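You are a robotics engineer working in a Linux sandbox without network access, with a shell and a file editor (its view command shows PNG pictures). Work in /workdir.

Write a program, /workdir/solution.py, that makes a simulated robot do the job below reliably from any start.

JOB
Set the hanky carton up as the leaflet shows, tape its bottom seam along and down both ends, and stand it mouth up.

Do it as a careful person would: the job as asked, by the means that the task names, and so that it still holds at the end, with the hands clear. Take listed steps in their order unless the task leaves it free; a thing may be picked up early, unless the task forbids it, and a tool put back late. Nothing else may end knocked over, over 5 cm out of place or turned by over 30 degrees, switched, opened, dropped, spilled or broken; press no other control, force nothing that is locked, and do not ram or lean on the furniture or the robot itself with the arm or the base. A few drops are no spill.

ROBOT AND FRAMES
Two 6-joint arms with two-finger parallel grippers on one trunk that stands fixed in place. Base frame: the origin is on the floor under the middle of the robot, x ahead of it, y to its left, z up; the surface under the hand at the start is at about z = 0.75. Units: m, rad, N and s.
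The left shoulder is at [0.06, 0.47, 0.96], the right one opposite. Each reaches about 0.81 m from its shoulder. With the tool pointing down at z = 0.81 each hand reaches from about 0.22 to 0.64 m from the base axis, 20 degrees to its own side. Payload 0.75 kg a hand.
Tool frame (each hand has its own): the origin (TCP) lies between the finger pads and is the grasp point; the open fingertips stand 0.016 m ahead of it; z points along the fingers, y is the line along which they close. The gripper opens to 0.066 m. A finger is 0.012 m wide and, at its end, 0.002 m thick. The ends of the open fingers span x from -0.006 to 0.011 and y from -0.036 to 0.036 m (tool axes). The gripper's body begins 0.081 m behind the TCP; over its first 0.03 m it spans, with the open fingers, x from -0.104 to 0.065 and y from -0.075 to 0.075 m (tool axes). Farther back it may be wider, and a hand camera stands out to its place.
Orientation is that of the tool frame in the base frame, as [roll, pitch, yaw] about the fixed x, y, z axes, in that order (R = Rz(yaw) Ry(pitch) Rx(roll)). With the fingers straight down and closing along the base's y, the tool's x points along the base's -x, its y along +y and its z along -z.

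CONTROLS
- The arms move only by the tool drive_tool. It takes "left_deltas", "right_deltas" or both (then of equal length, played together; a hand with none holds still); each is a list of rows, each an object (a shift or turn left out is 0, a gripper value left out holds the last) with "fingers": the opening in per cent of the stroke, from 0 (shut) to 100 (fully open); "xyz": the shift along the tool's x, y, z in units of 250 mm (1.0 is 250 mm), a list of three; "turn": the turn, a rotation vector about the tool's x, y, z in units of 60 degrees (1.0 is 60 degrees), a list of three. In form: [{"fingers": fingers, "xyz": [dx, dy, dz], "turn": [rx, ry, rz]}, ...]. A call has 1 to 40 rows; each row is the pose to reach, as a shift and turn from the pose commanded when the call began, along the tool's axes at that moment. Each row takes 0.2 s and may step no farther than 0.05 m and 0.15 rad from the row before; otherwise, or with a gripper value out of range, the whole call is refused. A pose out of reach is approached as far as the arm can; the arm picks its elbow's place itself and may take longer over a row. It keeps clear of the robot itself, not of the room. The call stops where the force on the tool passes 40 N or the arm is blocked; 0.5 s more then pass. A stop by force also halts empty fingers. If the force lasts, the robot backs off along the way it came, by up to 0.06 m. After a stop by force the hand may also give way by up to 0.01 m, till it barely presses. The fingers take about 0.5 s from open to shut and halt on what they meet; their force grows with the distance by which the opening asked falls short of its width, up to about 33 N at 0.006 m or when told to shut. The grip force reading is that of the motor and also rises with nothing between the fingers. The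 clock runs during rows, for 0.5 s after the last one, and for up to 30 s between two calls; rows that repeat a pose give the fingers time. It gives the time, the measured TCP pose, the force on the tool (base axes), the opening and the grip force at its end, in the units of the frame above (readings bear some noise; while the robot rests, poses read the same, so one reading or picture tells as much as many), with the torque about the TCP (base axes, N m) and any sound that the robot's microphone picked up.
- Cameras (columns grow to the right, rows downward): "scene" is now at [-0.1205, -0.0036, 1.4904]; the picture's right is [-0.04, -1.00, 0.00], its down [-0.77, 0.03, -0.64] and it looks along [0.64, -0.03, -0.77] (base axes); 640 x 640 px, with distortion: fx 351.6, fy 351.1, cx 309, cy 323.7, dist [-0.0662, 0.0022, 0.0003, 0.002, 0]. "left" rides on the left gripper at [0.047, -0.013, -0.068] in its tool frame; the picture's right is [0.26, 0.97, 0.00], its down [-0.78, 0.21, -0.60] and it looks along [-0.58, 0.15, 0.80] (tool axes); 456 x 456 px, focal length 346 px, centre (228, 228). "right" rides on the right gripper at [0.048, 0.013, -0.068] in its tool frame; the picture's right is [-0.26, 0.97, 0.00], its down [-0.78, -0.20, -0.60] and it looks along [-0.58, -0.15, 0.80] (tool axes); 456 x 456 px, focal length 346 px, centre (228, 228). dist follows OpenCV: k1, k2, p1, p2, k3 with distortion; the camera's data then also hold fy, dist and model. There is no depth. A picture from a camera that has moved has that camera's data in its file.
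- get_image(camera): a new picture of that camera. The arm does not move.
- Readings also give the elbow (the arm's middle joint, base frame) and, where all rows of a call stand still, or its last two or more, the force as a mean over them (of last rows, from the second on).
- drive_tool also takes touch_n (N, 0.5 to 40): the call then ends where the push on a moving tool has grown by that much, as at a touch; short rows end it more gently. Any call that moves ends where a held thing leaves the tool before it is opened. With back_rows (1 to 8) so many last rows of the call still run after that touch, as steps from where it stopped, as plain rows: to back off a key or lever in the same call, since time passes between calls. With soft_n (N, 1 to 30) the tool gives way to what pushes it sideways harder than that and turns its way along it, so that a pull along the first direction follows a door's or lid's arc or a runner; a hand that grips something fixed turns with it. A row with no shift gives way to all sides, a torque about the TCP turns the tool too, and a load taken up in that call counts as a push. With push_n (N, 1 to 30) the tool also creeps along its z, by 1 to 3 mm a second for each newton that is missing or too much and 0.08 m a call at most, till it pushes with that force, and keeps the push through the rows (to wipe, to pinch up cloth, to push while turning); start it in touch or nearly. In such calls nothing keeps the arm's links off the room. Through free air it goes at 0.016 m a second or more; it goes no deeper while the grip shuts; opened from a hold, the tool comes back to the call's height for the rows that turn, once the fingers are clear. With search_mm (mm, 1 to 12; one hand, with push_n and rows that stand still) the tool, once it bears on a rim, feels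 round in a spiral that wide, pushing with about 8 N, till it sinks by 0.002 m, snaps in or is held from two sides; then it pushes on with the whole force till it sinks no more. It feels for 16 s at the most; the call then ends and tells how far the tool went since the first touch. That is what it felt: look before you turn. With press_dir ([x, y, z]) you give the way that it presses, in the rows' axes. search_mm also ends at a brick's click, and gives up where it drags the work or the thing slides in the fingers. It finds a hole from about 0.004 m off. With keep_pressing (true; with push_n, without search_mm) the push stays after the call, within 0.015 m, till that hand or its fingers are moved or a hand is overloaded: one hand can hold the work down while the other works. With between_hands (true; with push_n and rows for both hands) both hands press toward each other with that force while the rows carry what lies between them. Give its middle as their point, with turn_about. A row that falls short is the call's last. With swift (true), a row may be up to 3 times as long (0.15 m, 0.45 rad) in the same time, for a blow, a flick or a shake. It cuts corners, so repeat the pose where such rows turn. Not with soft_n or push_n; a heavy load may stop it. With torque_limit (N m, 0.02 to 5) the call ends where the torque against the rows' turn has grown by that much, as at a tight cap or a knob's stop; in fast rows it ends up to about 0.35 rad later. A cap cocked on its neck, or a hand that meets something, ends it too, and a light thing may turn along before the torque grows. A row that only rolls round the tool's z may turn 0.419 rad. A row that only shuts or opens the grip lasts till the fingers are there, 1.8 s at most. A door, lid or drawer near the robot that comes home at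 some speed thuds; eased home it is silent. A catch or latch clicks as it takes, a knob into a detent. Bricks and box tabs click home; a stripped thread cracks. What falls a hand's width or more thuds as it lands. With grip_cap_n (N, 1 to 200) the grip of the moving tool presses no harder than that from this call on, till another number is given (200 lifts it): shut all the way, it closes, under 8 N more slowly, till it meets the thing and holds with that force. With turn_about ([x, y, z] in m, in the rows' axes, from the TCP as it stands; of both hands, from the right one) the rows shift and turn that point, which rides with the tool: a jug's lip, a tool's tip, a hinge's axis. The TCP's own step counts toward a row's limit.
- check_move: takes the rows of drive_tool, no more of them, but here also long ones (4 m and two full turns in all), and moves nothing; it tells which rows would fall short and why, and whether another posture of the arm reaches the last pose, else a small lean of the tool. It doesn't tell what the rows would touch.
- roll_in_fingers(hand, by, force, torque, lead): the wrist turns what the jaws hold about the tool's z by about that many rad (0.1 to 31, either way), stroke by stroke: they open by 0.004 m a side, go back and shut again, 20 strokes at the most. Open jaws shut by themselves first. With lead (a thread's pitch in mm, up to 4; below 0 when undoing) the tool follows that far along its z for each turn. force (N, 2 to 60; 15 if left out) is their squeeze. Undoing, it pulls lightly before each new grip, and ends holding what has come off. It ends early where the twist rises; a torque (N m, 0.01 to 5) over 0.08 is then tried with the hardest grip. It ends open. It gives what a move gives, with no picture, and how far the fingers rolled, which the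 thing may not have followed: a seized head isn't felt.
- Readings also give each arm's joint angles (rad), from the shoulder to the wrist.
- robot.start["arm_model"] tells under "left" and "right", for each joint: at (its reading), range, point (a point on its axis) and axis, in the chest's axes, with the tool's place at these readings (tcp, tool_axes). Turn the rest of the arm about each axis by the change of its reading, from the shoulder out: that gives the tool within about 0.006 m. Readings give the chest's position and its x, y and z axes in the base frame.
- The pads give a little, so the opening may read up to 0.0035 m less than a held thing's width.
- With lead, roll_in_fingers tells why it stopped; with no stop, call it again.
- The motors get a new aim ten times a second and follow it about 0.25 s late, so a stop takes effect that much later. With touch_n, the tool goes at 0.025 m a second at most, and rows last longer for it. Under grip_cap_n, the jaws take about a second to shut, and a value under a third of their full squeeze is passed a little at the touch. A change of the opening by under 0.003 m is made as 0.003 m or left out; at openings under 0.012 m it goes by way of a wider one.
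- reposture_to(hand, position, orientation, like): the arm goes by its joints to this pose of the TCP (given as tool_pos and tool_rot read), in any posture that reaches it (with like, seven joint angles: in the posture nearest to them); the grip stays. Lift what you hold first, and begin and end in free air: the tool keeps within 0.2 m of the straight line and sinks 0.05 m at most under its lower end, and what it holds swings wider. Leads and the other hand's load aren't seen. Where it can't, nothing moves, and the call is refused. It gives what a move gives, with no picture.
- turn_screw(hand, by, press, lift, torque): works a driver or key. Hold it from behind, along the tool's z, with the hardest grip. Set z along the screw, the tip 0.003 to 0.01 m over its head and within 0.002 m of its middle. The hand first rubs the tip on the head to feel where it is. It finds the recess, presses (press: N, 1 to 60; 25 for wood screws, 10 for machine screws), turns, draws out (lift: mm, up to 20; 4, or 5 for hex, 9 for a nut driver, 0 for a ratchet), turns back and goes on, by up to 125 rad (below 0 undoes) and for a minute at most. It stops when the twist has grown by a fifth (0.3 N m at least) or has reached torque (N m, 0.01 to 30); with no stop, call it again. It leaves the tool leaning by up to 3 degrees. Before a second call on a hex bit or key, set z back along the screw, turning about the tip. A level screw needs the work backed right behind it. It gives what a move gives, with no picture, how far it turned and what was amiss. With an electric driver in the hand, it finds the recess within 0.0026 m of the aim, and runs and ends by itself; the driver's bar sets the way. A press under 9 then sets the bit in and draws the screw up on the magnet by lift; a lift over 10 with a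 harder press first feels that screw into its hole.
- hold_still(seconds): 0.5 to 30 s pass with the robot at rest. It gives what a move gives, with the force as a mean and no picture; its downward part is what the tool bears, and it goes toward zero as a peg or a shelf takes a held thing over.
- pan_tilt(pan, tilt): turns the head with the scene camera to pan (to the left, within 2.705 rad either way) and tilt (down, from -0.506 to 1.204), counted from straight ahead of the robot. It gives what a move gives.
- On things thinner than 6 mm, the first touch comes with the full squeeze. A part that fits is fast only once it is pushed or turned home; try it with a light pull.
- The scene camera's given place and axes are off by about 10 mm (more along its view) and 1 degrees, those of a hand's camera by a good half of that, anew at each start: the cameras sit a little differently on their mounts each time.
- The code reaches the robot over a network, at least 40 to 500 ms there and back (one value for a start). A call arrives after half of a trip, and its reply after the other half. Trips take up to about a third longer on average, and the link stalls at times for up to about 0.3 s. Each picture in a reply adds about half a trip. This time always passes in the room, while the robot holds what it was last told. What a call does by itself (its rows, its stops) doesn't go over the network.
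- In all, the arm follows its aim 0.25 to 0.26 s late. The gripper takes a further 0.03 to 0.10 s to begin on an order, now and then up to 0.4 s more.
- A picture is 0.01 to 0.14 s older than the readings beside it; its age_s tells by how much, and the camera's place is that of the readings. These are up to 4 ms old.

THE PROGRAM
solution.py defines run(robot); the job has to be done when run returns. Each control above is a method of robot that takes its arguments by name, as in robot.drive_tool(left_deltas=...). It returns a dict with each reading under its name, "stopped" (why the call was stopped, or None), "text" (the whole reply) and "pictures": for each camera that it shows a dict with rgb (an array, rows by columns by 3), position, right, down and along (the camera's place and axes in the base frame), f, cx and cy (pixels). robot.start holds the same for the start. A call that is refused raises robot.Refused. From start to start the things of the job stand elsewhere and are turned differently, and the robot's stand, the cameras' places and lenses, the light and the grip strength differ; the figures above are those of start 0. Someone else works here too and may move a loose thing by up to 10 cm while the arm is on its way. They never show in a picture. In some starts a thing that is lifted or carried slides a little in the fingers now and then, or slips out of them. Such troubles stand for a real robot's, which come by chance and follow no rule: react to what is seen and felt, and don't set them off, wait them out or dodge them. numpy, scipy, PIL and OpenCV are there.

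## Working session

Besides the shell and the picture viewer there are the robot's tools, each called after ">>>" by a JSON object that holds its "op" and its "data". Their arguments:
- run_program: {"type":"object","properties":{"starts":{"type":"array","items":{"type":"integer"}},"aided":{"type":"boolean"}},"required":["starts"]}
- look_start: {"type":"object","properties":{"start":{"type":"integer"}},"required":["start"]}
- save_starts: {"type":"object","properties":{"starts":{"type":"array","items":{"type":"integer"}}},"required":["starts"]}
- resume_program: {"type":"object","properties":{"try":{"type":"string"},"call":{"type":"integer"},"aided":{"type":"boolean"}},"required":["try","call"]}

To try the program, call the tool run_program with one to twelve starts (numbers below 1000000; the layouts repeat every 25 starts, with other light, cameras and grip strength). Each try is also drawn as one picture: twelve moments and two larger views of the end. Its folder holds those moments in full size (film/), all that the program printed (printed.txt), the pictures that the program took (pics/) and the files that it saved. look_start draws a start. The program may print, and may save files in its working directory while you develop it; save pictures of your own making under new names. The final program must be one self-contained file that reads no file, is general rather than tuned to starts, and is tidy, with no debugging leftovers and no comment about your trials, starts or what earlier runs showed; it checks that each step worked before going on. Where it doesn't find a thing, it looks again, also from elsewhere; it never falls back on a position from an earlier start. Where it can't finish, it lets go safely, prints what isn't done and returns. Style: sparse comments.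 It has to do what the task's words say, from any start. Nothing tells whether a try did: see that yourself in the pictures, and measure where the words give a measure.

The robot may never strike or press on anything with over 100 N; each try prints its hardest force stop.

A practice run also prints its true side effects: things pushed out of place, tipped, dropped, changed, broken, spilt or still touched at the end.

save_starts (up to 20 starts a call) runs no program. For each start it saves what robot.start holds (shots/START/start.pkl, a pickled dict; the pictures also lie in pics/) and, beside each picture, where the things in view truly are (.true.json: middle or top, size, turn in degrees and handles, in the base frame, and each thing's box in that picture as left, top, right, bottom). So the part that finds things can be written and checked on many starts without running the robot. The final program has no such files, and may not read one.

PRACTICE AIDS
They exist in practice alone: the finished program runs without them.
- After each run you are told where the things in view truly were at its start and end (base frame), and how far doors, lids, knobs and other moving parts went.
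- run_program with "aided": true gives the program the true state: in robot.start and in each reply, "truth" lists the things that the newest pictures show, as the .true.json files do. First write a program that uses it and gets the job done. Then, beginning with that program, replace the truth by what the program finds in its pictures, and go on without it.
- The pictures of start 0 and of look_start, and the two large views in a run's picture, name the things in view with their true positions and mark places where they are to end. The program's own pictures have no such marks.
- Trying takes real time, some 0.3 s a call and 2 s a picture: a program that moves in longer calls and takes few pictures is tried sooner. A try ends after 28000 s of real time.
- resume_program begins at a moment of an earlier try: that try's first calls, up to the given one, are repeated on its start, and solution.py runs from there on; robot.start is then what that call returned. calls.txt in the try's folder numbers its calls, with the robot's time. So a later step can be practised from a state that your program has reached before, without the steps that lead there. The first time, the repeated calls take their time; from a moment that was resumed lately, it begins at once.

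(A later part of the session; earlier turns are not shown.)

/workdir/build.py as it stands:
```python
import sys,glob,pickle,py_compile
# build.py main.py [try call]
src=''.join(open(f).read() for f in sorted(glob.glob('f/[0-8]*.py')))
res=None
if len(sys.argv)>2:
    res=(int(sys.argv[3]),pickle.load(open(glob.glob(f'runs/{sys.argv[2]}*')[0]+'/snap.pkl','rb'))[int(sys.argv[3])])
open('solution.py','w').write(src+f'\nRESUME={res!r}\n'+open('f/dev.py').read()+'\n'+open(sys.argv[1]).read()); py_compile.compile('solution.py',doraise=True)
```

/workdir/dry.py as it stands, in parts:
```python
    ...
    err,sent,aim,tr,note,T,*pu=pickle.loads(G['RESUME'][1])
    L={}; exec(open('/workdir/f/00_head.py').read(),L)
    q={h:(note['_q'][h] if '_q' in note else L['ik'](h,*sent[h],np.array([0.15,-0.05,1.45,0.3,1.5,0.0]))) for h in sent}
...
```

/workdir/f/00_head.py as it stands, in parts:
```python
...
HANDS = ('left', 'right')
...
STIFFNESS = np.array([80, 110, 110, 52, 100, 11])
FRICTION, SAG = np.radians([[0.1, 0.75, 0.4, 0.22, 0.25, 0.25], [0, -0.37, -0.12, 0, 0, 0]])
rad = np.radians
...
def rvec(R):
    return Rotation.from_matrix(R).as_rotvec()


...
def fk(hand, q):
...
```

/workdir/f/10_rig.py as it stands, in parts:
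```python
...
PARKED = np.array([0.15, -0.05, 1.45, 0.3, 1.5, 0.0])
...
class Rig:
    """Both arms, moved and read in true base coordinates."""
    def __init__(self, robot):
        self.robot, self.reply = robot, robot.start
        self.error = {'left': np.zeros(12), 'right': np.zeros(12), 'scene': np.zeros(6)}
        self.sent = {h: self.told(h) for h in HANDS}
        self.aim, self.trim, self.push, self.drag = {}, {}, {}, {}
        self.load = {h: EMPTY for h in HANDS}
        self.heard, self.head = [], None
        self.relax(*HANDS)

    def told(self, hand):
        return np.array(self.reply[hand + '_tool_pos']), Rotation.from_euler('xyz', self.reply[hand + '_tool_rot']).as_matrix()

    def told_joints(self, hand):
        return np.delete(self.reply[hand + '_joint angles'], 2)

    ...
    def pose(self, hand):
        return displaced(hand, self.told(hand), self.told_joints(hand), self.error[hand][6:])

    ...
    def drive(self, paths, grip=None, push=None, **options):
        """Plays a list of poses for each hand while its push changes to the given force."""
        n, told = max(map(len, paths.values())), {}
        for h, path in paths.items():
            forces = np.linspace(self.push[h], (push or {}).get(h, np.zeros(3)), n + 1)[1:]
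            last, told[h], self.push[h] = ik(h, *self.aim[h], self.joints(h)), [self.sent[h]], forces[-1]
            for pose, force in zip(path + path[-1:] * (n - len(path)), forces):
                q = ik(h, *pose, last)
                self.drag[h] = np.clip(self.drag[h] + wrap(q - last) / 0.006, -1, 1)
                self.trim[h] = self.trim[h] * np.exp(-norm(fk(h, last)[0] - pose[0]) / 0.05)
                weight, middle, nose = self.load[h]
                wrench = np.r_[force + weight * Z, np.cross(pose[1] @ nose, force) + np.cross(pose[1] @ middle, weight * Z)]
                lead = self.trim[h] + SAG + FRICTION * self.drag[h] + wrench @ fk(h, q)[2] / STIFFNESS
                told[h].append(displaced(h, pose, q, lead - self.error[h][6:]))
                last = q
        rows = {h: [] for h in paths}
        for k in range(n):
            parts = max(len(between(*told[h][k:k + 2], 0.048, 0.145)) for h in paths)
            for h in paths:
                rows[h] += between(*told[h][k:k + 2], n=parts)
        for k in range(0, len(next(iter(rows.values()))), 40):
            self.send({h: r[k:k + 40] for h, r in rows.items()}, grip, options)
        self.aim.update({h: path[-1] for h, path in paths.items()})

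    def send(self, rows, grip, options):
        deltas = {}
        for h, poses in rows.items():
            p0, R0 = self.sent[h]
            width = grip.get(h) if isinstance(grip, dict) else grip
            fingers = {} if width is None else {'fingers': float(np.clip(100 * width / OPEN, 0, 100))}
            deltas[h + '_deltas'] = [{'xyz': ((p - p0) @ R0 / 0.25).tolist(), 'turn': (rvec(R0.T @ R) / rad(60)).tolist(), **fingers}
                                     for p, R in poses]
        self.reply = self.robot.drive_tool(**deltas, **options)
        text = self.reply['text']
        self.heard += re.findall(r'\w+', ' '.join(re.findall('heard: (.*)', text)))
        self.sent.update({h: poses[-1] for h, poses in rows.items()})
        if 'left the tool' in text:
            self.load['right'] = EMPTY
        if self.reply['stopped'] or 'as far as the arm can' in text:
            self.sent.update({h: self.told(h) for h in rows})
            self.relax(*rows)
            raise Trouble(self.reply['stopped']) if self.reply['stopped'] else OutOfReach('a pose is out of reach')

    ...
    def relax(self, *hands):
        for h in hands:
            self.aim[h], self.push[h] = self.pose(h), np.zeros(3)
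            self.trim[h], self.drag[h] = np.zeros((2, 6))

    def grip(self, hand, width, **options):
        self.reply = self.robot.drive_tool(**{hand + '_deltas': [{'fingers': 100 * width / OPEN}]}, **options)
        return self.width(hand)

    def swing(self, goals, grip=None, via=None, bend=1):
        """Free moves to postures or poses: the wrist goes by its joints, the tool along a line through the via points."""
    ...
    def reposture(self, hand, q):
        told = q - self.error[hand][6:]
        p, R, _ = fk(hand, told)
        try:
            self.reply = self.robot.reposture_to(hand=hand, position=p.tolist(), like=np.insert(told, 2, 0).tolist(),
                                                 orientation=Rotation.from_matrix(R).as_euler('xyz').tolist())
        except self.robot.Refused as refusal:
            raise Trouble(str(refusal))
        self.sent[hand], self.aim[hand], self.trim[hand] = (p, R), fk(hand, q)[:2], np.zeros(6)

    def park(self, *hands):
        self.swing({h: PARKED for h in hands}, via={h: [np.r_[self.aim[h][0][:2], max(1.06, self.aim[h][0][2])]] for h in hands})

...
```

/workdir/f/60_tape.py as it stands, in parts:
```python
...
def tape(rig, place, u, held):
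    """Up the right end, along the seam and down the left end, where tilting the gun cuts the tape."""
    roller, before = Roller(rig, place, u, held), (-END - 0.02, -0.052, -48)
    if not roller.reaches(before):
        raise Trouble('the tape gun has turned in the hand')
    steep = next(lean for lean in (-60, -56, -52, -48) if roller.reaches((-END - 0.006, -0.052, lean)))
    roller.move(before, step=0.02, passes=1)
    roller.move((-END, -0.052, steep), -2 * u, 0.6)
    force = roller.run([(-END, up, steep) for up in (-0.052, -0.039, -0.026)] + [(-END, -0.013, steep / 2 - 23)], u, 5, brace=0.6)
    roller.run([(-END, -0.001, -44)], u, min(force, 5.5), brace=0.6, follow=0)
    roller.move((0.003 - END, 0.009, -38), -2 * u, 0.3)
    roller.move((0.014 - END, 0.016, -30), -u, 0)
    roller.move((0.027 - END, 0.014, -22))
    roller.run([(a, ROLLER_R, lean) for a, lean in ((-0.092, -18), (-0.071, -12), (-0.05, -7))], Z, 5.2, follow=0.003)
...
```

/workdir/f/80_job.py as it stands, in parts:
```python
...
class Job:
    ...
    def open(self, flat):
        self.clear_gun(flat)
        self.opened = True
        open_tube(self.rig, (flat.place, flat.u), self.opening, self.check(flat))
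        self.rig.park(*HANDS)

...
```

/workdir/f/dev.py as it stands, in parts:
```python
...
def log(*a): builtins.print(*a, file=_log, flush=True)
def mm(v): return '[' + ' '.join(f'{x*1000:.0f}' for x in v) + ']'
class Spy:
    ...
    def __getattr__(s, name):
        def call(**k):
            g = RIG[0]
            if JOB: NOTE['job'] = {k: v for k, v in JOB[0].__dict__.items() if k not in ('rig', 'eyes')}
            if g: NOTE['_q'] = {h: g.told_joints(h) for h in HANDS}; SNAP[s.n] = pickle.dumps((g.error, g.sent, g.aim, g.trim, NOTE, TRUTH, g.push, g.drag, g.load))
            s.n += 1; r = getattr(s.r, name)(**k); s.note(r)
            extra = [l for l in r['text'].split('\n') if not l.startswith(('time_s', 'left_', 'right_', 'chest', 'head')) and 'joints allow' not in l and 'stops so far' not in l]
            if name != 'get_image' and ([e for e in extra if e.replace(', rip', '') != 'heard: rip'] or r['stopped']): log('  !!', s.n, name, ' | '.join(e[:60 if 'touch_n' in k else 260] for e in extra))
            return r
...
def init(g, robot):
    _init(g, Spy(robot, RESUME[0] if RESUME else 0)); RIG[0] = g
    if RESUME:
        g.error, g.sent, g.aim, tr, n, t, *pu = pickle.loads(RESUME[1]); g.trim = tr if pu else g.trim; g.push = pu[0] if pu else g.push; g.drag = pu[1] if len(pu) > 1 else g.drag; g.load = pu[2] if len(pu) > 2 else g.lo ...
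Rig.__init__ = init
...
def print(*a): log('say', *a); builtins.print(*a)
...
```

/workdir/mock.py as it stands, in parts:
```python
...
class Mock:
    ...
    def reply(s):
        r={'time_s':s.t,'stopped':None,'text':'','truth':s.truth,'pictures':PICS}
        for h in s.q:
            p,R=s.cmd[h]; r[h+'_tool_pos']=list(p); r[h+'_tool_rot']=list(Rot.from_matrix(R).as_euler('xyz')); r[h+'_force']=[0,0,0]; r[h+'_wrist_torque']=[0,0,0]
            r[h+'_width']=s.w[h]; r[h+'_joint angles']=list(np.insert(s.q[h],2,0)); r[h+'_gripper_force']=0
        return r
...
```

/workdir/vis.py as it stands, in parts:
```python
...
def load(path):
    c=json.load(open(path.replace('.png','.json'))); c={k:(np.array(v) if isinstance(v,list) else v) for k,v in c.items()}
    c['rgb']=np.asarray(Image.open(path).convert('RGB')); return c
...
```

>>> {"op": "resume_program", "data": {"try": "080_start106", "call": 201, "aided": true}}

```text
start 106: the program ran to its end; ended at 534 s after 85 calls; force stops 0; side effects: tape gun is still touched; picture: runs/086_start106/film.png
truly, at the start (base frame, m): hanky carton middle [0.466, 0.077, 0.751], turned -97.0 degrees; hanky carton back bottom flap middle [0.359, -0.05, 0.76], turned to 0.0 degrees (shut 90.0, open 0.0); hanky carton back wall middle [0.449, -0.062, 0.76], turned to 178.0 degrees (shut 90.0, open 0.0); hanky carton back top flap middle [0.538, -0.073, 0.76], turned to 0.0 degrees (shut 90.0, open 0.0); hanky carton front bottom flap middle [0.377, 0.089, 0.751], turned to 0.0 degrees (shut 90.0, open 0.0); hanky carton left bottom flap middle [0.384, 0.123, 0.757], turned to 0.0 degrees (shut 90.0, open 0.0); hanky carton left wall middle [0.471, 0.112, 0.757], turned to 2.0 degrees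 (shut 90.0, open 0.0); blue tape gun middle [0.466, -0.352, 0.779], turned 8.0 degrees; hanky carton front top flap middle [0.556, 0.066, 0.751], turned to 0.0 degrees (shut 90.0, open 0.0); hanky carton left top flap middle [0.557, 0.101, 0.757], turned to 0.0 degrees (shut 90.0, open 0.0); marker pen middle [0.605, 0.375, 0.759], turned 7.0 degrees; new tape roll middle [0.605, 0.465, 0.774], turned -90.0 degrees
truly, at the end (base frame, m): hanky carton middle [0.329, -0.152, 0.875], turned -42.0 degrees; blue tape gun middle [0.279, -0.158, 1.14], turned -42.0 degrees; hanky carton front bottom flap middle [0.353, -0.126, 0.93], turned to 90.3 degrees (shut 90.0, open 0.0); hanky carton left bottom flap middle [0.326, -0.054, 0.926], turned to 91.2 degrees (shut 90.0, open 0.0); hanky carton back bottom flap middle [0.405, -0.076, 0.93], turned to 90.4 degrees (shut 90.0, open 0.0); hanky carton left wall middle [0.3, -0.029, 0.875], turned to 88.2 degrees (shut 90.0, open 0.0); hanky carton back wall middle [0.429, -0.05, 0.875], turned to 91.8 degrees (shut 90.0, open 0.0); hanky carton front top flap middle [0.329, -0.152, 0.785], turned to 1.1 degrees (shut 90.0, open 0.0); hanky carton left top flap middle [0.3, -0.029, 0.788], turned to -0.0 degrees (shut 90.0, open 0.0); new tape roll middle [0.605, 0.465, 0.774], turned -90.0 degrees; marker pen middle [0.605, 0.375, 0.759], turned 7.0 degrees
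truly, parts that move: hanky carton back bottom flap turns from 90 (shut) to 0 (open) degrees: 0 at the start, 0 to 90.4 on the way, 90.4 at the end; hanky carton back wall turns from 90 (shut) to 0 (open) degrees: 178 at the start, 91.8 to 178 on the way, 91.8 at the end; hanky carton back top flap turns from 90 (shut) to 0 (open) degrees: 0 at the start, 0 to 0 on the way, 0 at the end; hanky carton front bottom flap turns from 90 (shut) to 0 (open) degrees: 0 at the start, 0 to 90.4 on the way, 90.3 at the end; hanky carton left bottom flap turns from 90 (shut) to 0 (open) degrees: 0 at the start, 0 to 91.2 on the way, 91.2 at the end; hanky carton left wall turns from 90 (shut) to 0 (open) degrees: 2 at the start, 2 to 88.2 on the way, 88.2 at the end; hanky carton front top flap turns from 90 (shut) to 0 (open) degrees: 0 at the start, 0 to 1.1 on the way, 1.1 at the end; hanky carton left top flap turns from 90 (shut) to 0 (open) degrees: 0 at the start, 0 to 0 on the way, -0 at the end
```

```bash
cd /workdir && ./RL 086 | sed 's/felt //; s/lean //'
```

```text
204 443s see held [1 -0 1] [-0.8 19.5 0.1] (2s)
[-140 -52] -48 -> [-141 -3 -53] -47 [0 0 0] [] |p0.0 w21.9  [-1. 18.9 1.3]
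[-120 -52] -60 -> [-120 1 -53] -59 [0 0 0] [rip] |p2.0 w21.9  [-0.5 19.7 1.1]
[-120 -52] -60.0 -> [-120 1 -53] -59 [0 0 0] [] |p5.0 w21.9  [-0.5 19.6 1.3]
[-120 -39] -60.0 -> [-120 -2 -47] -59 [-0 -0 0] [] |p5.0 w21.9  [ 0. 19.4 1.6]
[-120 -26] -60.0 -> [-119 -2 -30] -59 [-0 -0 0] [rip] |p5.0 w21.9  [-0.9 19.3 1.4]
[-120 -13] -53.0 -> [-119 -0 -14] -53 [0 0 0] [] |p5.0 w21.9  [-0.8 19.5 1.4]
[-120 -1] -44.0 -> [-113 1 5] -45 [-1 -0 0] [rip, rip] |p5.0 w21.9  [-0.2 19.3 1.6]
[-117 9] -38 -> [-114 1 7] -37 [-1 -0 0] [] |p2.0 w21.9  [-0.1 19.6 1.9]
[-106 16] -30 -> [-106 -0 17] -29 [-1 -0 0] [] |p1.0 w21.9  [ 0.2 19.7 1.2]
[-93 14] -22 -> [-98 -4 15] -21 [-1 -0 0] [] |p0.0 w21.9  [-2.5 19.4 1.7]
[-92 12] -18.0 -> [-95 -4 10] -18 [-1 -0 0] [] |p5.2 w21.9  [-1.1 19.5 0.4]
[-71 12] -12.0 -> [-72 -8 11] -12 [-1 -0 -2] [rip] |p5.2 w21.9  [-3.5 18.7 0.5]
[-50 12] -7.0 -> [-52 -4 11] -7 [-1 -0 -2] [rip] |p5.2 w21.9  [-0.3 19.4 -0.1]
[-28 12] -2.6000000000000005 -> [-29 -6 11] -3 [-0 -0 -2] [rip, rip] |p5.2 w21.9  [-2.5 19.2 0.5]
[-6 12] 1.7599999999999998 -> [-8 -5 11] 2 [-0 -0 -2] [rip] |p5.2 w21.9  [-1.5 19.3 0.1]
[16 12] 6.119999999999999 -> [14 -5 11] 6 [-0 -0 -2] [rip] |p5.2 w21.9  [-0.9 19.5 0. ]
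[37 12] 10.48 -> [34 -3 11] 11 [-0 -0 -2] [rip] |p5.2 w21.9  [-0.4 19.4 -0.2]
[59 12] 14.84 -> [54 -4 11] 16 [-0 -0 -2] [rip] |p5.2 w21.9  [ 0.8 19.1 -0. ]
[81 12] 19.2 -> [77 -4 12] 20 [-0 -0 -3] [rip] |p5.2 w21.9  [-0.2 19.2 0.2]
[101 12] 24.0 -> [99 -5 11] 24 [-0 -0 -3] [] |p4.5 w21.9  [ 0.4 19. 0.2]
[101 12] 32 -> [103 -7 12] 32 [-0 -0 -3] [rip] |p1.5 w21.9  [-0.4 19. 0.1]
[101 12] 54 -> [103 -6 12] 54 [-0 -0 -3] [] |p1.5 w21.9  [-0.5 19.1 0.2]
[118 11] 58 -> [120 -3 11] 57 [-0 -0 -3] [] |p1.0 w21.9  [-0. 19.1 -0.3]
[127 0] 66 -> [127 -4 4] 66 [-0 -0 -3] [] |p0.0 w21.9  [ 0.1 19.3 -0.1]
[125 -11] 74 -> [125 -4 -7] 74 [-0 -0 -3] [] |p0.0 w21.9  [ 0.1 19.2 -0. ]
[120 -11] 74.0 -> [123 -4 -16] 74 [-0 -0 -3] [rip] |p5.5 w22.0  [-0.3 19. -1.2]
[120 -22] 74.0 -> [123 -4 -22] 73 [1 0 -3] [] |p6.5 w22.0  [-0.4 18.9 -1.8]
[120 -33] 74.0 -> [124 -2 -36] 72 [0 0 -3] [rip] |p6.5 w22.2  [ 0.3 19. -2.2]
[120 -44] 74.0 -> [124 -3 -49] 72 [-2 -0 -3] [rip] |p6.5 w22.3  [-0.1 18.7 -2.6]
[120 -55] 74.0 -> [124 -2 -60] 72 [-3 -0 -3] [] |p6.5 w22.3  [ 0.2 19. -2.8]
[120 -55] 64 -> [123 -4 -67] 60 [-3 -0 -3] [] |p5.5 w22.9  [-0.6 18.5 -5.1]
[120 -55] 55 -> [122 -2 -63] 51 [-6 -0 -3] [] |p5.0 w23.0  [-0.8 19. -5. ]
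[120 -55] 48 -> [122 -3 -63] 43 [-8 -0 -3] [] |p4.5 w23.0  [-1.2 19.1 -5.6]
[120 -55] 42 -> [125 -4 -59] 37 [-10 -0 -3] [snap] |p4.0 w23.0  [-0.6 18.4 -5.6]
[150 -50] 42 -> [161 -2 -56] 35 [-10 -0 -3] [] |p0.0 w23.0  [-1.8 18.7 -5.7]
[170 10] 42 -> [179 -4 4] 36 [-10 -0 -3] [] |p0.0 w23.0  [-1.4 18.8 -5.9]
say contrast [0.47 0.56 0.5 0.04]
286 534s see tail True (0s)
tail True
```

```bash
cd /workdir && sed -i 's/steep = next(lean for lean in (-60, -56, -52, -48) if roller.reaches((-END - 0.006, -0.052, lean)))/steep = next((lean for lean in (-60, -56, -52) if roller.reaches((-END - 0.006, -0.052, lean))), -48)/' f/60_tape.py && ./R 080_start117 170 20; grep -n 'see lying\|!!\|say\|^-- ' runs/080_start117/log.txt | grep -v 'rip\|agree' | cut -d: -f2- | cut -c1-150 | head -48
```

```text
== 080_start117: turn turn turn turn turn open stand left right right slide crease slide slide longs tape flip  held [-0 1 2] [-2.2 11.1 0.5] 
  !! 108 drive_tool stopped in row 2 (left hand): the force on the tool passed its limit at 40 N (the readings are from after the stop); the commanded pose is now the mea
say Looking again, since stopped in row 2 (left hand): the force on the tool passed its limit at 40 N (the readings are from after the stop); the commanded pose is now th
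  !! 131 drive_tool stopped in row 2 (left hand): the force on the tool passed its limit at 40 N (the readings are from after the stop); the commanded pose is now the mea
say Looking again, since stopped in row 2 (left hand): the force on the tool passed its limit at 40 N (the readings are from after the stop); the commanded pose is now th
  !! 158 drive_tool stopped in row 3 (left hand): the force on the tool passed its limit at 46 N (the readings are from after the stop); the commanded pose is now the mea
say Looking again, since stopped in row 3 (left hand): the force on the tool passed its limit at 46 N (the readings are from after the stop); the commanded pose is now th
say Looking again, since the carton has moved.
say Looking again, since the carton has moved.
[0.93 0.96 0.88 0.05] [0.24 0.38 0.56 0.01] 
33 43s see lying [464 8] 79 W2 [0 0 0 0] q0.36/189 d[-2 6] 1 W=2   (21s)
say step turn
-- turn_flat
40 92s see lying [465 8] 79 W2 [0 0 0 0] q0.36/170 d[-1 6] 2 W=2   (22s)
61 140s see lying [444 1] 39 W2 [0 0 0 0] q0.58/383 d[-3 7] 1 W=2   (21s)
say step turn
-- turn_flat
68 175s see lying [447 4] 39 W2 [0 0 0 0] q0.56/221 d[0 10] 1 W=2   (20s)
93 226s see lying [449 2] -54 W2 [0 0 0 0] q0.51/326 d[-1 9] 2 W=2   (19s)
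say step turn
-- turn_flat
100 258s see lying [448 3] -54 W2 [0 0 0 0] q0.49/224 d[-2 10] 1 W=2   (19s)
  !! 108 drive_tool stopped in row 2 (left hand): the force on the tool passed its limit at 40 N (the readings are from after the stop); the commanded
say Looking again, since stopped in row 2 (left hand): the force on the tool passed its limit at 40 N (the readings are from after the stop); the comm
-- withdraw
116 297s see lying [447 6] -54 W2 [0 0 0 0] q0.51/328 d[-1 8] 2 W=2   (20s)
say step turn
-- turn_flat
123 330s see lying [446 7] -54 W2 [0 0 0 0] q0.50/229 d[-2 9] 2 W=2   (19s)
  !! 131 drive_tool stopped in row 2 (left hand): the force on the tool passed its limit at 40 N (the readings are from after the stop); the commanded
say Looking again, since stopped in row 2 (left hand): the force on the tool passed its limit at 40 N (the readings are from after the stop); the comm
-- withdraw
139 368s see lying [447 7] -54 W2 [0 0 0 0] q0.51/324 d[-1 8] 2 W=2   (16s)
say step turn
-- turn_flat
146 397s see lying [446 8] -54 W2 [0 0 0 0] q0.48/220 d[-2 10] 2 W=2   (17s)
  !! 158 drive_tool stopped in row 3 (left hand): the force on the tool passed its limit at 46 N (the readings are from after the stop); the commanded
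say Looking again, since stopped in row 3 (left hand): the force on the tool passed its limit at 46 N (the readings are from after the stop); the comm
-- withdraw
166 438s see lying [426 1] -59 W2 [0 0 0 0] q0.50/325 d[-2 9] 2 W=2   (17s)
say step open
-- open_tube
173 467s see lying [426 1] -59 W2 [0 0 0 0] q0.49/275 d[-2 9] 2 W=2   (18s)
206 528s see lying [462 3] -88 W86 [0 0 0 0] q0.39/234 d[-1 7] 1 W=86   (7s)
say step stand
-- stand_up
210 541s see lying [462 2] -88 W87 [0 0 0 0] q0.38/193 d[-1 6] 1 W=86   (5s)
say step fold_left
-- fold_short
say step fold_right
-- hold_back
say Looking again, since the carton has moved.
-- withdraw
say step fold_right
-- hold_back
-- fold_short
say step slide
-- hold_back
```

```bash
cd /workdir && ./LL 080_start117 94 110 175; ./LL 080_start117 147 160 175 | tail -14;  ./LL 080_start117 174 190 175 | head -14; grep -B4 'carton has moved' runs/080_start117/log.txt | cut -c1-170
```

```text
96 see gun [581 -441] -17 d[6 8] (7s)
-- turn_flat
97 sw l[283 126 834] e[1 -2 3] F[-1 2 1] w66 r[520 -195 833] e[0 0 1] F[-5 -3 0] w66 W=2  [412 50 751] -55/0
100 see lying [448 3] -54 W2 [0 0 0 0] q0.49/224 d[-2 10] 1 W=2   (19s)
102 m l[281 128 782] e[-0 -1 1] F[1 -1 1] W=2  [412 50 751] -55/0
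103 m l[279 133 760] e[-2 4 -5] F[1 -0 1] W=2  [412 50 751] -55/0
104 m l[281 130 778] e[2 -2 1] F[2 -3 -3] W=2  [412 50 751] -55/0
105 m l[284 127 768] e[0 1 -0] F[-1 3 2] W=2  [412 50 751] -55/0
106 m l[287 122 766] e[-0 1 1] F[-4 7 7] W=2  [412 50 751] -55/0
107 m l[289 118 766] e[-2 3 3] F[-11 14 20] W=2  [412 50 751] -55/0
  !! 108 drive_tool stopped in row 2 (left hand): the force on the tool passed its limit at 40 N (the readings are from after the stop); the commanded pose is now the measured
say Looking again, since stopped in row 2 (left hand): the force on the tool passed its limit at 40 N (the readings are from after the stop); the commanded pose is now the mea
-- withdraw
109 m l[293 113 767] e[0 0 0] F[1 -2 -0] W=2  [409 54 751] -56/0
110 m l[291 117 848] e[-0 2 1] F[-0 0 -3] W=2  [409 54 751] -56/0
149 m l[276 139 758] e[-2 5 -6] F[-0 -0 1] W=2  [409 55 751] -56/0
150 m l[278 138 775] e[2 -0 -1] F[2 -3 -3] W=2  [409 55 751] -56/0
151 m l[280 132 766] e[-1 1 -2] F[-1 3 1] W=2  [409 55 751] -56/0
152 m l[284 125 763] e[-2 -0 -2] F[-4 3 3] W=2  [409 55 751] -56/0
153 m l[284 124 763] e[-5 4 -1] F[-8 9 8] W=2  [409 55 751] -56/0
154 m l[286 123 762] e[-7 7 -1] F[-18 21 19] W=2  [409 55 752] -56/0
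155 m l[286 123 763] e[-7 7 -0] F[-19 20 18] W=2  [405 61 752] -56/0
156 m l[285 121 763] e[-7 5 -5] F[-10 7 -4] W=2  [400 62 752] -55/0
157 m l[284 126 764] e[-36 -13 -4] F[-21 6 2] W=2  [397 55 753] -58/1
  !! 158 drive_tool stopped in row 3 (left hand): the force on the tool passed its limit at 46 N (the readings are from after the stop); the commanded pose is now the measured
say Looking again, since stopped in row 3 (left hand): the force on the tool passed its limit at 46 N (the readings are from after the stop); the commanded pose is now the mea
-- withdraw
159 m l[281 128 764] e[-0 -0 -0] F[-1 -0 -2] W=2  [394 52 751] -60/0
160 m l[285 133 845] e[2 3 1] F[0 -1 -3] W=2  [394 52 751] -60/0
175 m l[318 176 776] e[-3 2 -6] F[1 -1 -2] W=2  [394 52 751] -60/0
176 m l[320 175 766] e[-2 2 1] F[-5 5 18] W=2  [394 52 751] -60/0
177 m l[319 176 780] e[0 -1 0] F[2 -2 -2] W=2  [394 52 751] -60/0
178 m l[323 172 770] e[-0 2 -2] F[-2 2 1] W=2  [394 52 751] -60/0
179 m l[327 165 767] e[-0 0 -2] F[-2 2 1] W=2  [394 52 751] -60/0
180 m l[330 161 766] e[0 2 -1] F[-2 3 2] W=2  [394 52 751] -60/0
181 m l[333 154 767] e[-0 -0 0] F[-3 4 1] W=2  [390 54 752] -60/0
182 m l[334 153 768] e[1 -2 1] F[-5 6 1] W=2  [390 53 752] -60/0
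183 m l[336 151 769] e[4 -4 3] F[-6 10 0] W=2  [392 51 752] -60/0
184 m l[337 149 789] e[5 -8 3] F[-2 5 -4] W=2  [392 47 772] -60/1
185 m l[336 150 834] e[4 -6 3] F[-3 5 -3] W=2  [392 47 818] -60/1
186 m l[367 165 832] e[3 -5 1] F[-7 12 -1] W=2  [410 56 818] -67/1
187 m l[400 176 831] e[3 -5 1] F[-6 11 -1] W=2  [429 62 819] -75/2
188 m l[431 184 829] e[0 -4 -2] F[-6 11 -0] W=2  [446 68 817] -83/2
say step fold_right
-- hold_back
248 621s sw l[501 57 1014] e[1 0 -12] F[-5 4 -0] w50 W=87 lB=53 [368 -4 896] -94/99
251 621s see bottom up [411 -41] -9 W95 [ 0 -6 12 18] q0.25/67 d[-26 -30] 86 W=87 lB=53  (18s)
say Looking again, since the carton has moved.
--
314 782s sw r[433 -354 1126] e[-0 -0 -2] F[4 1 1] w0 W=89 lB=92 rB=92 [334 -7 875] -91/90
-- hold_back
315 786s sw l[481 68 1015] e[-1 1 -11] F[-5 3 -2] w50 W=88 lB=91 rB=92 [357 9 875] -100/90
318 786s see bottom up [426 -1] -99 W88 [ 0 96  0 93] q0.41/222 d[-1 4] 2 W=88 lB=91 rB=92  (8s)
say Looking again, since the carton has moved.
```

```bash
cd /workdir && ./LL 080_start117 244 251 175; ./LL 080_start117 309 345 175 | grep -v '^--' | head -24; grep -h -A1 -- '-- hold_back' runs/080_*/log.txt | grep ' sw ' | sed 's/.* sw //; s/ w50.*\(\[.*\)/ \1/' | head -24 | cut -c1-70 | paste - -
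```

```text
244 m r[402 -209 1044] e[-1 1 -6] F[4 3 2] W=91 lB=53 [346 -11 875] -94/90
247 see bottom up [419 -10] -93 W90 [ 0  0  3 54] q0.39/209 d[2 4] 2 W=91 lB=53  (7s)
say step fold_right
-- hold_back
248 sw l[501 57 1014] e[1 0 -12] F[-5 4 -0] w50 W=87 lB=53 [368 -4 896] -94/99
251 see bottom up [411 -41] -9 W95 [ 0 -6 12 18] q0.25/67 d[-26 -30] 86 W=87 lB=53  (18s)
say Looking again, since the carton has moved.
-- withdraw
309 m l[417 80 926] e[2 1 2] F[-4 4 0] W=89 lB=130 rB=130 [334 -7 875] -91/90
310 m l[417 74 1015] e[2 1 -8] F[5 -5 2] W=89 lB=92 rB=92 [334 -7 875] -91/90
313 see bottom up [404 -3] -90 W90 [ 0 93  0 96] q0.40/194 d[-1 5] 1 W=89 lB=92 rB=92  (9s)
say step slide
314 sw r[433 -354 1126] e[-0 -0 -2] F[4 1 1] w0 W=89 lB=92 rB=92 [334 -7 875] -91/90
315 sw l[481 68 1015] e[-1 1 -11] F[-5 3 -2] w50 W=88 lB=91 rB=92 [357 9 875] -100/90
318 see bottom up [426 -1] -99 W88 [ 0 96  0 93] q0.41/222 d[-1 4] 2 W=88 lB=91 rB=92  (8s)
say Looking again, since the carton has moved.
319 m l[482 68 1014] e[1 -0 -1] F[-1 1 2] W=87 lB=91 rB=92 [362 11 880] -101/92
320 m l[484 102 1070] e[0 0 -12] F[1 -1 -2] W=87 lB=91 rB=92 [362 16 875] -103/90
321 sw l[433 356 1123] e[-1 3 -5] F[4 -1 2] w66 r[433 -355 1125] e[-1 -1 -4] F[4 0 2] w30 W=87 lB=91 rB=92 [362 16 875] -103/90
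326 see bottom up [430 3] -101 W86 [ 0 90  0 90] q0.41/241 d[-2 5] 2 W=87 lB=91 rB=92  (14s)
say step slide
327 sw r[434 -354 1124] e[0 -0 -4] F[5 0 2] w30 W=87 lB=91 rB=92 [362 16 875] -103/90
328 sw l[518 58 1016] e[1 -0 -9] F[-2 2 -0] w50 W=87 lB=91 rB=92 [362 16 875] -103/90
331 see bottom up [430 3] -101 W87 [ 0 93  0 90] q0.39/218 d[-2 5] 2 W=87 lB=91 rB=92  (7s)
333 m l[511 29 982] e[0 2 4] F[5 -3 -0] W=87 lB=91 rB=92 [362 16 875] -103/90
334 g l[512 29 984] e[0 1 6] F[9 -6 -0] w2 W=87 lB=91 rB=92 [360 15 877] -102/91
336 m l[441 -35 982] e[1 -1 4] F[2 -2 11] W=87 bB=-4 lB=91 rB=92 [366 -173 876] -46/90
337 g l[438 -31 966] e[-1 3 -12] F[-1 1 1] w30 W=87 lB=91 rB=92 [366 -174 875] -46/90
338 m l[366 38 1028] e[0 -1 -8] F[2 -5 0] W=87 lB=91 rB=92 [366 -174 875] -46/90
341 see bottom up [419 -120] -44 W87 [ 0 90  0 90] q0.53/408 d[0 5] 2 W=87 lB=91 rB=92  (7s)
say step fold_longs
342 sw l[484 -1 1037] e[0 -1 -12] F[-4 5 -2] w12 r[338 -243 1047] e[-1 -2 -2] F[3 1 2] w12 W=87 lB=91 rB=92 [366 -174 875] -46/90
l[484 60 1026] e[-1 1 1] F[-5 3 -2] [324 0 875] -94/90	l[483 64 1026] e[-1 -0 0] F[-2 1 0] [321 12 875] -94/90
l[473 64 1024] e[-0 1 -2] F[-4 2 -2] [322 -1 875] -90/90	l[471 65 1025] e[0 0 -1] F[-2 0 1] [317 3 875] -90/90
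l[477 61 1024] e[0 1 -2] F[-4 3 -1] [322 0 875] -90/90	l[468 58 1025] e[-1 -0 -1] F[-2 2 -0] [321 -3 875] -89/90
l[480 62 1029] e[1 1 3] F[-5 2 -1] [328 -1 875] -92/90	l[477 61 1026] e[0 0 1] F[-5 2 -1] [330 0 875] -90/90
l[471 65 1024] e[-1 2 -1] F[-5 2 -1] [321 -2 875] -90/90	l[468 63 1028] e[0 -1 2] F[0 0 1] [319 1 875] -90/90
l[502 69 1025] e[-1 1 -1] F[-6 3 -2] [351 5 875] -94/90	l[505 70 1026] e[1 -1 1] F[-1 1 1] [347 11 875] -94/90
l[472 64 1026] e[1 1 -0] F[-5 3 -1] [324 -3 875] -89/90	l[461 65 1025] e[0 0 -1] F[-2 2 0] [326 6 875] -92/90
l[501 57 1014] e[1 0 -12] F[-5 4 -0] [368 -4 896] -94/99	l[501 61 1013] e[-1 -1 -12] F[-5 4 -2] [345 9 875] -98/90
l[526 106 1017] e[1 1 -9] F[-6 4 -1] [374 48 875] -96/90	l[481 68 1015] e[-1 1 -11] F[-5 3 -2] [357 9 875] -100/90
l[518 58 1016] e[1 -0 -9] F[-2 2 -0] [362 16 875] -103/90	l[506 60 1025] e[-0 -2 -1] F[-6 3 -3] [347 -6 875] -94/90
l[505 68 1025] e[-0 -0 -0] F[-5 4 -2] [347 1 875] -93/90	l[474 65 1026] e[-0 2 0] F[-4 3 -1] [319 -8 875] -89/90
l[460 62 1026] e[0 -0 0] F[1 -0 2] [311 -14 875] -88/90	
```

```bash
cd /workdir && cat > m/p.py <<'E'
def lag(g,tag):
    for h in HANDS:
        p,R=g.told(h); log(tag,h,mm(p-g.sent[h][0]),np.degrees(rvec(R@g.sent[h][1].T)).round(2))
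def main(robot):
    g=Rig(robot); QUIET[0]=True
    far={'left':[0.7,0.4,1.2,0.3,1.3,0.5],'right':[0.7,0.4,1.2,0.3,1.3,0.5]}
    far['right'][0]=0.3
    for mode in ('none','target','measured','measured'):
        g.park(*HANDS); lag(g,'park')
        if mode!='none':
            for h in HANDS:
                g.reposture(h,PARKED)
                if mode=='measured': g.sent[h]=g.told(h)
            lag(g,'after '+mode); log(g.reply['text'][:0])
            g.send({h:[g.sent[h]]*2 for h in HANDS},None,{}); lag(g,' zero')
        g.swing(far); lag(g,' far')
E
python3 build.py m/p.py
```

```text
(no output)
```

>>> {"op": "run_program", "data": {"starts": [117], "aided": true}}

```text
start 117: the program ran to its end; ended at 30 s after 17 calls; force stops 0; side effects: none; picture: runs/087_start117/film.png
truly, at the start (base frame, m): hanky carton middle [0.453, -0.065, 0.751], turned 78.0 degrees; hanky carton back top flap middle [0.393, 0.091, 0.76], turned to 0.0 degrees (shut 90.0, open 0.0); hanky carton back wall middle [0.481, 0.072, 0.76], turned to 178.0 degrees (shut 90.0, open 0.0); hanky carton front top flap middle [0.364, -0.046, 0.751], turned to 0.0 degrees (shut 90.0, open 0.0); hanky carton left top flap middle [0.36, -0.081, 0.757], turned to 0.0 degrees (shut 90.0, open 0.0); hanky carton left wall middle [0.445, -0.099, 0.757], turned to 2.0 degrees (shut 90.0, open 0.0); blue tape gun middle [0.539, -0.447, 0.779], turned -18.0 degrees; hanky carton back bottom flap middle [0.57, 0.053, 0.76], turned to 0.0 degrees (shut 90.0, open 0.0); hanky carton front bottom flap middle [0.541, -0.083, 0.751], turned to 0.0 degrees (shut 90.0, open 0.0); hanky carton left bottom flap middle [0.531, -0.117, 0.757], turned to 0.0 degrees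 (shut 90.0, open 0.0); marker pen middle [0.655, 0.225, 0.759], turned 7.0 degrees; new tape roll middle [0.655, 0.315, 0.774], turned -90.0 degrees
truly, at the end (base frame, m): hanky carton back top flap middle [0.393, 0.091, 0.76], turned to 0.0 degrees (shut 90.0, open 0.0); hanky carton back wall middle [0.481, 0.072, 0.76], turned to 178.0 degrees (shut 90.0, open 0.0); hanky carton back bottom flap middle [0.57, 0.053, 0.76], turned to 0.0 degrees (shut 90.0, open 0.0); hanky carton left bottom flap middle [0.531, -0.117, 0.757], turned to 0.0 degrees (shut 90.0, open 0.0); hanky carton front top flap middle [0.364, -0.046, 0.751], turned to 0.0 degrees (shut 90.0, open 0.0); blue tape gun middle [0.539, -0.447, 0.779], turned -18.0 degrees; hanky carton left top flap middle [0.36, -0.081, 0.757], turned to 0.0 degrees (shut 90.0, open 0.0); hanky carton left wall middle [0.445, -0.099, 0.757], turned to 2.0 degrees (shut 90.0, open 0.0); hanky carton front bottom flap middle [0.541, -0.083, 0.751], turned to 0.0 degrees (shut 90.0, open 0.0); marker pen middle [0.655, 0.225, 0.759], turned 7.0 degrees; carton leaflet middle [0.871, -0.144, 0.883], turned -74.0 degrees; new tape roll middle [0.655, 0.315, 0.774], turned -90.0 degrees
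truly, parts that move: hanky carton back top flap turns from 90 (shut) to 0 (open) degrees: 0 at the start, 0 to 0 on the way, 0 at the end; hanky carton back wall turns from 90 (shut) to 0 (open) degrees: 178 at the start, 178 to 178 on the way, 178 at the end; hanky carton front top flap turns from 90 (shut) to 0 (open) degrees: 0 at the start, 0 to 0 on the way, 0 at the end; hanky carton left top flap turns from 90 (shut) to 0 (open) degrees: 0 at the start, 0 to 0 on the way, 0 at the end; hanky carton left wall turns from 90 (shut) to 0 (open) degrees: 2 at the start, 2 to 2 on the way, 2 at the end; hanky carton back bottom flap turns from 90 (shut) to 0 (open) degrees: 0 at the start, 0 to 0 on the way, 0 at the end; hanky carton front bottom flap turns from 90 (shut) to 0 (open) degrees: 0 at the start, 0 to 0 on the way, 0 at the end; hanky carton left bottom flap turns from 90 (shut) to 0 (open) degrees: 0 at the start, 0 to 0 on the way, 0 at the end
```

```bash
cd /workdir && grep -v '^$' runs/087_start117/log.txt | cut -c1-230 | tr -s ' '
```

```text
park left [1 1 -4] [-0.43 0.92 -0.1 ]
park right [1 1 -3] [ 0.08 0.61 -0.23]
 far left [-2 2 3] [ 0.13 0.44 -0.01]
 far right [-4 -3 0] [-0.32 0.61 0.21]
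park left [3 2 -4] [-0.63 0.49 0.31]
park right [2 1 -1] [-0.01 0.24 -0.14]
after target left [-1 1 -6] [0.26 0.8 0.09]
after target right [-1 0 -2] [0.08 0.38 0.21]
 zero left [-1 1 -6] [0.26 0.8 0.09]
 zero right [-0 -0 -3] [-0.11 0.47 0.11]
 far left [-3 2 -9] [ 1.22 1.21 -0.25]
 far right [-3 -4 -9] [-0.6 1.34 -0.04]
park left [3 -2 -9] [0.17 1.43 0.19]
park right [4 -2 -10] [-0.37 1.29 -0.25]
after measured left [1 0 -2] [ 0.04 0.28 -0.06]
after measured right [0 0 0] [0. 0. 0.]
 zero left [1 0 -2] [ 0.04 0.28 -0.06]
 zero right [-0 0 -0] [0.1 0.07 0.08]
 far left [1 5 -7] [ 1.15 0.75 -0.08]
 far right [-1 -2 -3] [-0.32 0.85 0.09]
park left [6 3 -6] [0.42 0.82 0.45]
park right [4 -0 -6] [ 0.12 0.54 -0.21]
after measured left [0 0 -0] [0.01 0.06 0. ]
after measured right [0 0 0] [0. 0. 0.]
 zero left [0 0 -0] [0.01 0.06 0. ]
 zero right [0 0 -0] [0. 0. 0.]
 far left [-2 3 -7] [ 0.9 1.02 -0.09]
 far right [-4 -0 -5] [-0.31 0.66 0.32]
```

```bash
cd /workdir && python3 - <<'E'
from lib import *
D=[]
for f in sorted(glob.glob('shots/*/start.pkl')):
    s=pickle.load(open(f,'rb'))
    D.append([np.degrees(np.array(s[h+'_joint angles'])[[1,3,5]].sum()-np.pi) for h in HANDS])
D=np.array(D); print(len(D),D.mean(0),D.std(0),D.min(0),D.max(0))
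E
grep -m3 'joint angles' runs/087_start117/calls.txt | head -3
```

```text
25 [0.958 0.883] [0.101 0.107] [0.825 0.654] [1.227 1.112]
```

```bash
cd /workdir && python3 - <<'E'
s=open('f/00_head.py').read()
s=s.replace("FRICTION, SAG = np.radians([[0.1, 0.75, 0.4, 0.22, 0.25, 0.25], [0, -0.37, -0.12, 0, 0, 0]])",
"FRICTION = np.radians([0.1, 0.75, 0.4, 0.22, 0.25, 0.25])\nFIRST_SAG, FULL_SAG = np.radians([[0, -0.37, -0.12, 0, 0, 0], [0, -0.94, -0.47, 0, 0, 0]])")
open('f/00_head.py','w').write(s)
s=open('f/10_rig.py').read()
s=s.replace("""        self.sent = {h: self.told(h) for h in HANDS}
""","""        self.sent, self.sag = {h: self.told(h) for h in HANDS}, {h: FIRST_SAG for h in HANDS}
""")
s=s.replace("self.trim[h] + SAG + FRICTION","self.trim[h] + self.sag[h] + FRICTION")
s=s.replace("""            self.sent.update({h: self.told(h) for h in rows})
            self.relax(*rows)
""","""            self.restart(*rows)
""")
s=s.replace("""    def grip(self, hand, width, **options):""","""    def restart(self, *hands):
        \"\"\"The commanded pose has become the measured one, which has sagged already.\"\"\"
        for h in hands:
            self.sent[h], self.sag[h] = self.told(h), FULL_SAG
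        self.relax(*hands)

    def grip(self, hand, width, **options):""")
s=s.replace("""        self.sent[hand], self.aim[hand], self.trim[hand] = (p, R), fk(hand, q)[:2], np.zeros(6)
""","""        self.restart(hand)
""")
open('f/10_rig.py','w').write(s)
s=open('f/dev.py').read()
s=s.replace("NOTE['_q'] = {h: g.told_joints(h) for h in HANDS};","NOTE['_q'] = {h: g.told_joints(h) for h in HANDS}; NOTE['_sag'] = g.sag;")
s=s.replace("NOTE.update(n);","NOTE.update(n); g.sag = n.get('_sag', g.sag);")
open('f/dev.py','w').write(s)
E
cat > m/p.py <<'E'
def lag(g,tag):
    log(tag,*[(h[0],mm(g.pose(h)[0]-g.aim[h][0]),np.degrees(rvec(g.pose(h)[1]@g.aim[h][1].T)).round(1).tolist()) for h in HANDS])
def main(robot):
    g=Rig(robot); QUIET[0]=True
    P=[[0.7,0.4,1.2,0.3,1.3,0.5],[0.6,-0.1,1.7,0.3,1.3,0.5],[0.3,0.3,1.5,0.3,1.2,0.5]]
    for mode in ('none','rep'):
        g.park(*HANDS)
        if mode!='none':
            for h in HANDS: g.reposture(h,PARKED)
        for q in P:
            g.swing({'left':q,'right':q}); lag(g,mode)
        g.park(*HANDS); lag(g,mode)
E
python3 build.py m/p.py
```

```text
(no output)
```

>>> {"op": "run_program", "data": {"starts": [117,103], "aided": true}}

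```text
start 117: the program ran to its end; ended at 23 s after 12 calls; force stops 0; side effects: none; picture: runs/088_start117/film.png
truly, at the start (base frame, m): hanky carton middle [0.453, -0.065, 0.751], turned 78.0 degrees; hanky carton back top flap middle [0.393, 0.091, 0.76], turned to 0.0 degrees (shut 90.0, open 0.0); hanky carton back wall middle [0.481, 0.072, 0.76], turned to 178.0 degrees (shut 90.0, open 0.0); hanky carton front top flap middle [0.364, -0.046, 0.751], turned to 0.0 degrees (shut 90.0, open 0.0); hanky carton left top flap middle [0.36, -0.081, 0.757], turned to 0.0 degrees (shut 90.0, open 0.0); hanky carton left wall middle [0.445, -0.099, 0.757], turned to 2.0 degrees (shut 90.0, open 0.0); blue tape gun middle [0.539, -0.447, 0.779], turned -18.0 degrees; hanky carton back bottom flap middle [0.57, 0.053, 0.76], turned to 0.0 degrees (shut 90.0, open 0.0); hanky carton front bottom flap middle [0.541, -0.083, 0.751], turned to 0.0 degrees (shut 90.0, open 0.0); hanky carton left bottom flap middle [0.531, -0.117, 0.757], turned to 0.0 degrees (shut 90.0, open 0.0); marker pen middle [0.655, 0.225, 0.759], turned 7.0 degrees; new tape roll middle [0.655, 0.315, 0.774], turned -90.0 degrees
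truly, at the end (base frame, m): blue tape gun middle [0.539, -0.447, 0.779], turned -18.0 degrees; new tape roll middle [0.655, 0.315, 0.774], turned -90.0 degrees
truly, parts that move: hanky carton back top flap turns from 90 (shut) to 0 (open) degrees: 0 at the start, 0 to 0 on the way, 0 at the end; hanky carton back wall turns from 90 (shut) to 0 (open) degrees: 178 at the start, 178 to 178 on the way, 178 at the end; hanky carton front top flap turns from 90 (shut) to 0 (open) degrees: 0 at the start, 0 to 0 on the way, 0 at the end; hanky carton left top flap turns from 90 (shut) to 0 (open) degrees: 0 at the start, 0 to 0 on the way, 0 at the end; hanky carton left wall turns from 90 (shut) to 0 (open) degrees: 2 at the start, 2 to 2 on the way, 2 at the end; hanky carton back bottom flap turns from 90 (shut) to 0 (open) degrees: 0 at the start, 0 to 0 on the way, 0 at the end; hanky carton front bottom flap turns from 90 (shut) to 0 (open) degrees: 0 at the start, 0 to 0 on the way, 0 at the end; hanky carton left bottom flap turns from 90 (shut) to 0 (open) degrees: 0 at the start, 0 to 0 on the way, 0 at the end

start 103: the program ran to its end; ended at 24 s after 12 calls; force stops 0; side effects: none; picture: runs/088_start103/film.png
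truly, at the start (base frame, m): hanky carton middle [0.405, -0.131, 0.751], turned -63.0 degrees; hanky carton left wall middle [0.389, -0.099, 0.757], turned to 2.0 degrees (shut 90.0, open 0.0); hanky carton left top flap middle [0.467, -0.06, 0.757], turned to 0.0 degrees (shut 90.0, open 0.0); hanky carton left bottom flap middle [0.311, -0.138, 0.757], turned to 0.0 degrees (shut 90.0, open 0.0); hanky carton front top flap middle [0.486, -0.09, 0.751], turned to 0.0 degrees (shut 90.0, open 0.0); hanky carton front bottom flap middle [0.324, -0.171, 0.751], turned to 0.0 degrees (shut 90.0, open 0.0); hanky carton back bottom flap middle [0.387, -0.296, 0.76], turned to 0.0 degrees (shut 90.0, open 0.0); hanky carton back wall middle [0.468, -0.256, 0.76], turned to 178.0 degrees (shut 90.0, open 0.0); blue tape gun middle [0.476, -0.474, 0.779], turned -22.0 degrees; hanky carton back top flap middle [0.548, -0.215, 0.76], turned to 0.0 degrees (shut 90.0, open 0.0); carton leaflet middle [0.715, -0.043, 0.883], turned -73.0 degrees; marker pen middle [0.605, 0.275, 0.759], turned 7.0 degrees
truly, at the end (base frame, m): hanky carton middle [0.405, -0.131, 0.751], turned -63.0 degrees; hanky carton back bottom flap middle [0.387, -0.296, 0.76], turned to 0.0 degrees (shut 90.0, open 0.0); blue tape gun middle [0.476, -0.474, 0.779], turned -22.0 degrees; hanky carton back wall middle [0.468, -0.256, 0.76], turned to 178.0 degrees (shut 90.0, open 0.0); new tape roll middle [0.605, 0.365, 0.774], turned -90.0 degrees; hanky carton back top flap middle [0.548, -0.215, 0.76], turned to 0.0 degrees (shut 90.0, open 0.0); marker pen middle [0.605, 0.275, 0.759], turned 7.0 degrees; hanky carton front bottom flap middle [0.324, -0.171, 0.751], turned to 0.0 degrees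 (shut 90.0, open 0.0); hanky carton left bottom flap middle [0.311, -0.138, 0.757], turned to 0.0 degrees (shut 90.0, open 0.0)
truly, parts that move: hanky carton left wall turns from 90 (shut) to 0 (open) degrees: 2 at the start, 2 to 2 on the way, 2 at the end; hanky carton left top flap turns from 90 (shut) to 0 (open) degrees: 0 at the start, 0 to 0 on the way, 0 at the end; hanky carton left bottom flap turns from 90 (shut) to 0 (open) degrees: 0 at the start, 0 to 0 on the way, 0 at the end; hanky carton front top flap turns from 90 (shut) to 0 (open) degrees: 0 at the start, 0 to 0 on the way, 0 at the end; hanky carton front bottom flap turns from 90 (shut) to 0 (open) degrees: 0 at the start, 0 to 0 on the way, 0 at the end; hanky carton back bottom flap turns from 90 (shut) to 0 (open) degrees: 0 at the start, 0 to 0 on the way, 0 at the end; hanky carton back wall turns from 90 (shut) to 0 (open) degrees: 178 at the start, 178 to 178 on the way, 178 at the end; hanky carton back top flap turns from 90 (shut) to 0 (open) degrees: 0 at the start, 0 to 0 on the way, 0 at the end
```

```bash
cd /workdir && cat runs/088*/log.txt | grep -v '^$' | cut -c1-230 | tr -s ' ' | tr -d "'(),"
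```

```text
none l [-1 -0 -0] [-0.4 0.3 0.4] r [2 0 -2] [-0.3 0.1 -0.3]
none l [-1 1 6] [-1.2 -0.4 0.4] r [2 1 2] [0.5 -0.6 -0.2]
none l [0 0 -1] [-0.9 0.3 0.4] r [2 -2 -1] [0.1 0.3 -0.4]
none l [-2 0 2] [-1.1 -0.2 -0.1] r [-0 0 3] [0.2 0.1 0.0]
rep l [0 -1 2] [0.0 -0.3 0.1] r [0 -1 -1] [-0.4 -0.3 -0.0]
rep l [1 -1 9] [-0.7 -1.1 0.3] r [4 -0 4] [0.3 -1.2 -0.3]
rep l [5 -0 2] [-0.3 -0.4 0.6] r [4 -1 1] [-0.1 -0.3 -0.4]
rep l [0 -0 5] [-0.1 -0.7 -0.1] r [-1 0 4] [-0.2 -0.7 -0.1]
none l [-0 -2 3] [-0.3 0.3 0.0] r [-0 -1 -1] [-0.3 0.2 -0.1]
none l [2 1 4] [-0.6 -0.3 0.5] r [1 -0 2] [0.3 -0.6 -0.1]
none l [1 0 -1] [-0.7 0.4 0.4] r [-1 0 -1] [0.1 0.2 -0.5]
none l [-1 1 3] [-0.9 -0.3 0.2] r [-0 -1 4] [0.3 -0.4 0.0]
rep l [0 -2 3] [0.1 -0.2 -0.0] r [1 3 -0] [0.2 0.0 -0.3]
rep l [2 -1 6] [-0.4 -1.0 0.3] r [2 2 4] [0.8 -0.7 -0.3]
rep l [3 -0 3] [-0.1 -0.3 0.3] r [0 -0 1] [0.2 0.1 -0.4]
rep l [-1 -3 5] [-0.2 -0.7 0.0] r [3 1 4] [0.4 -0.7 -0.1]
```

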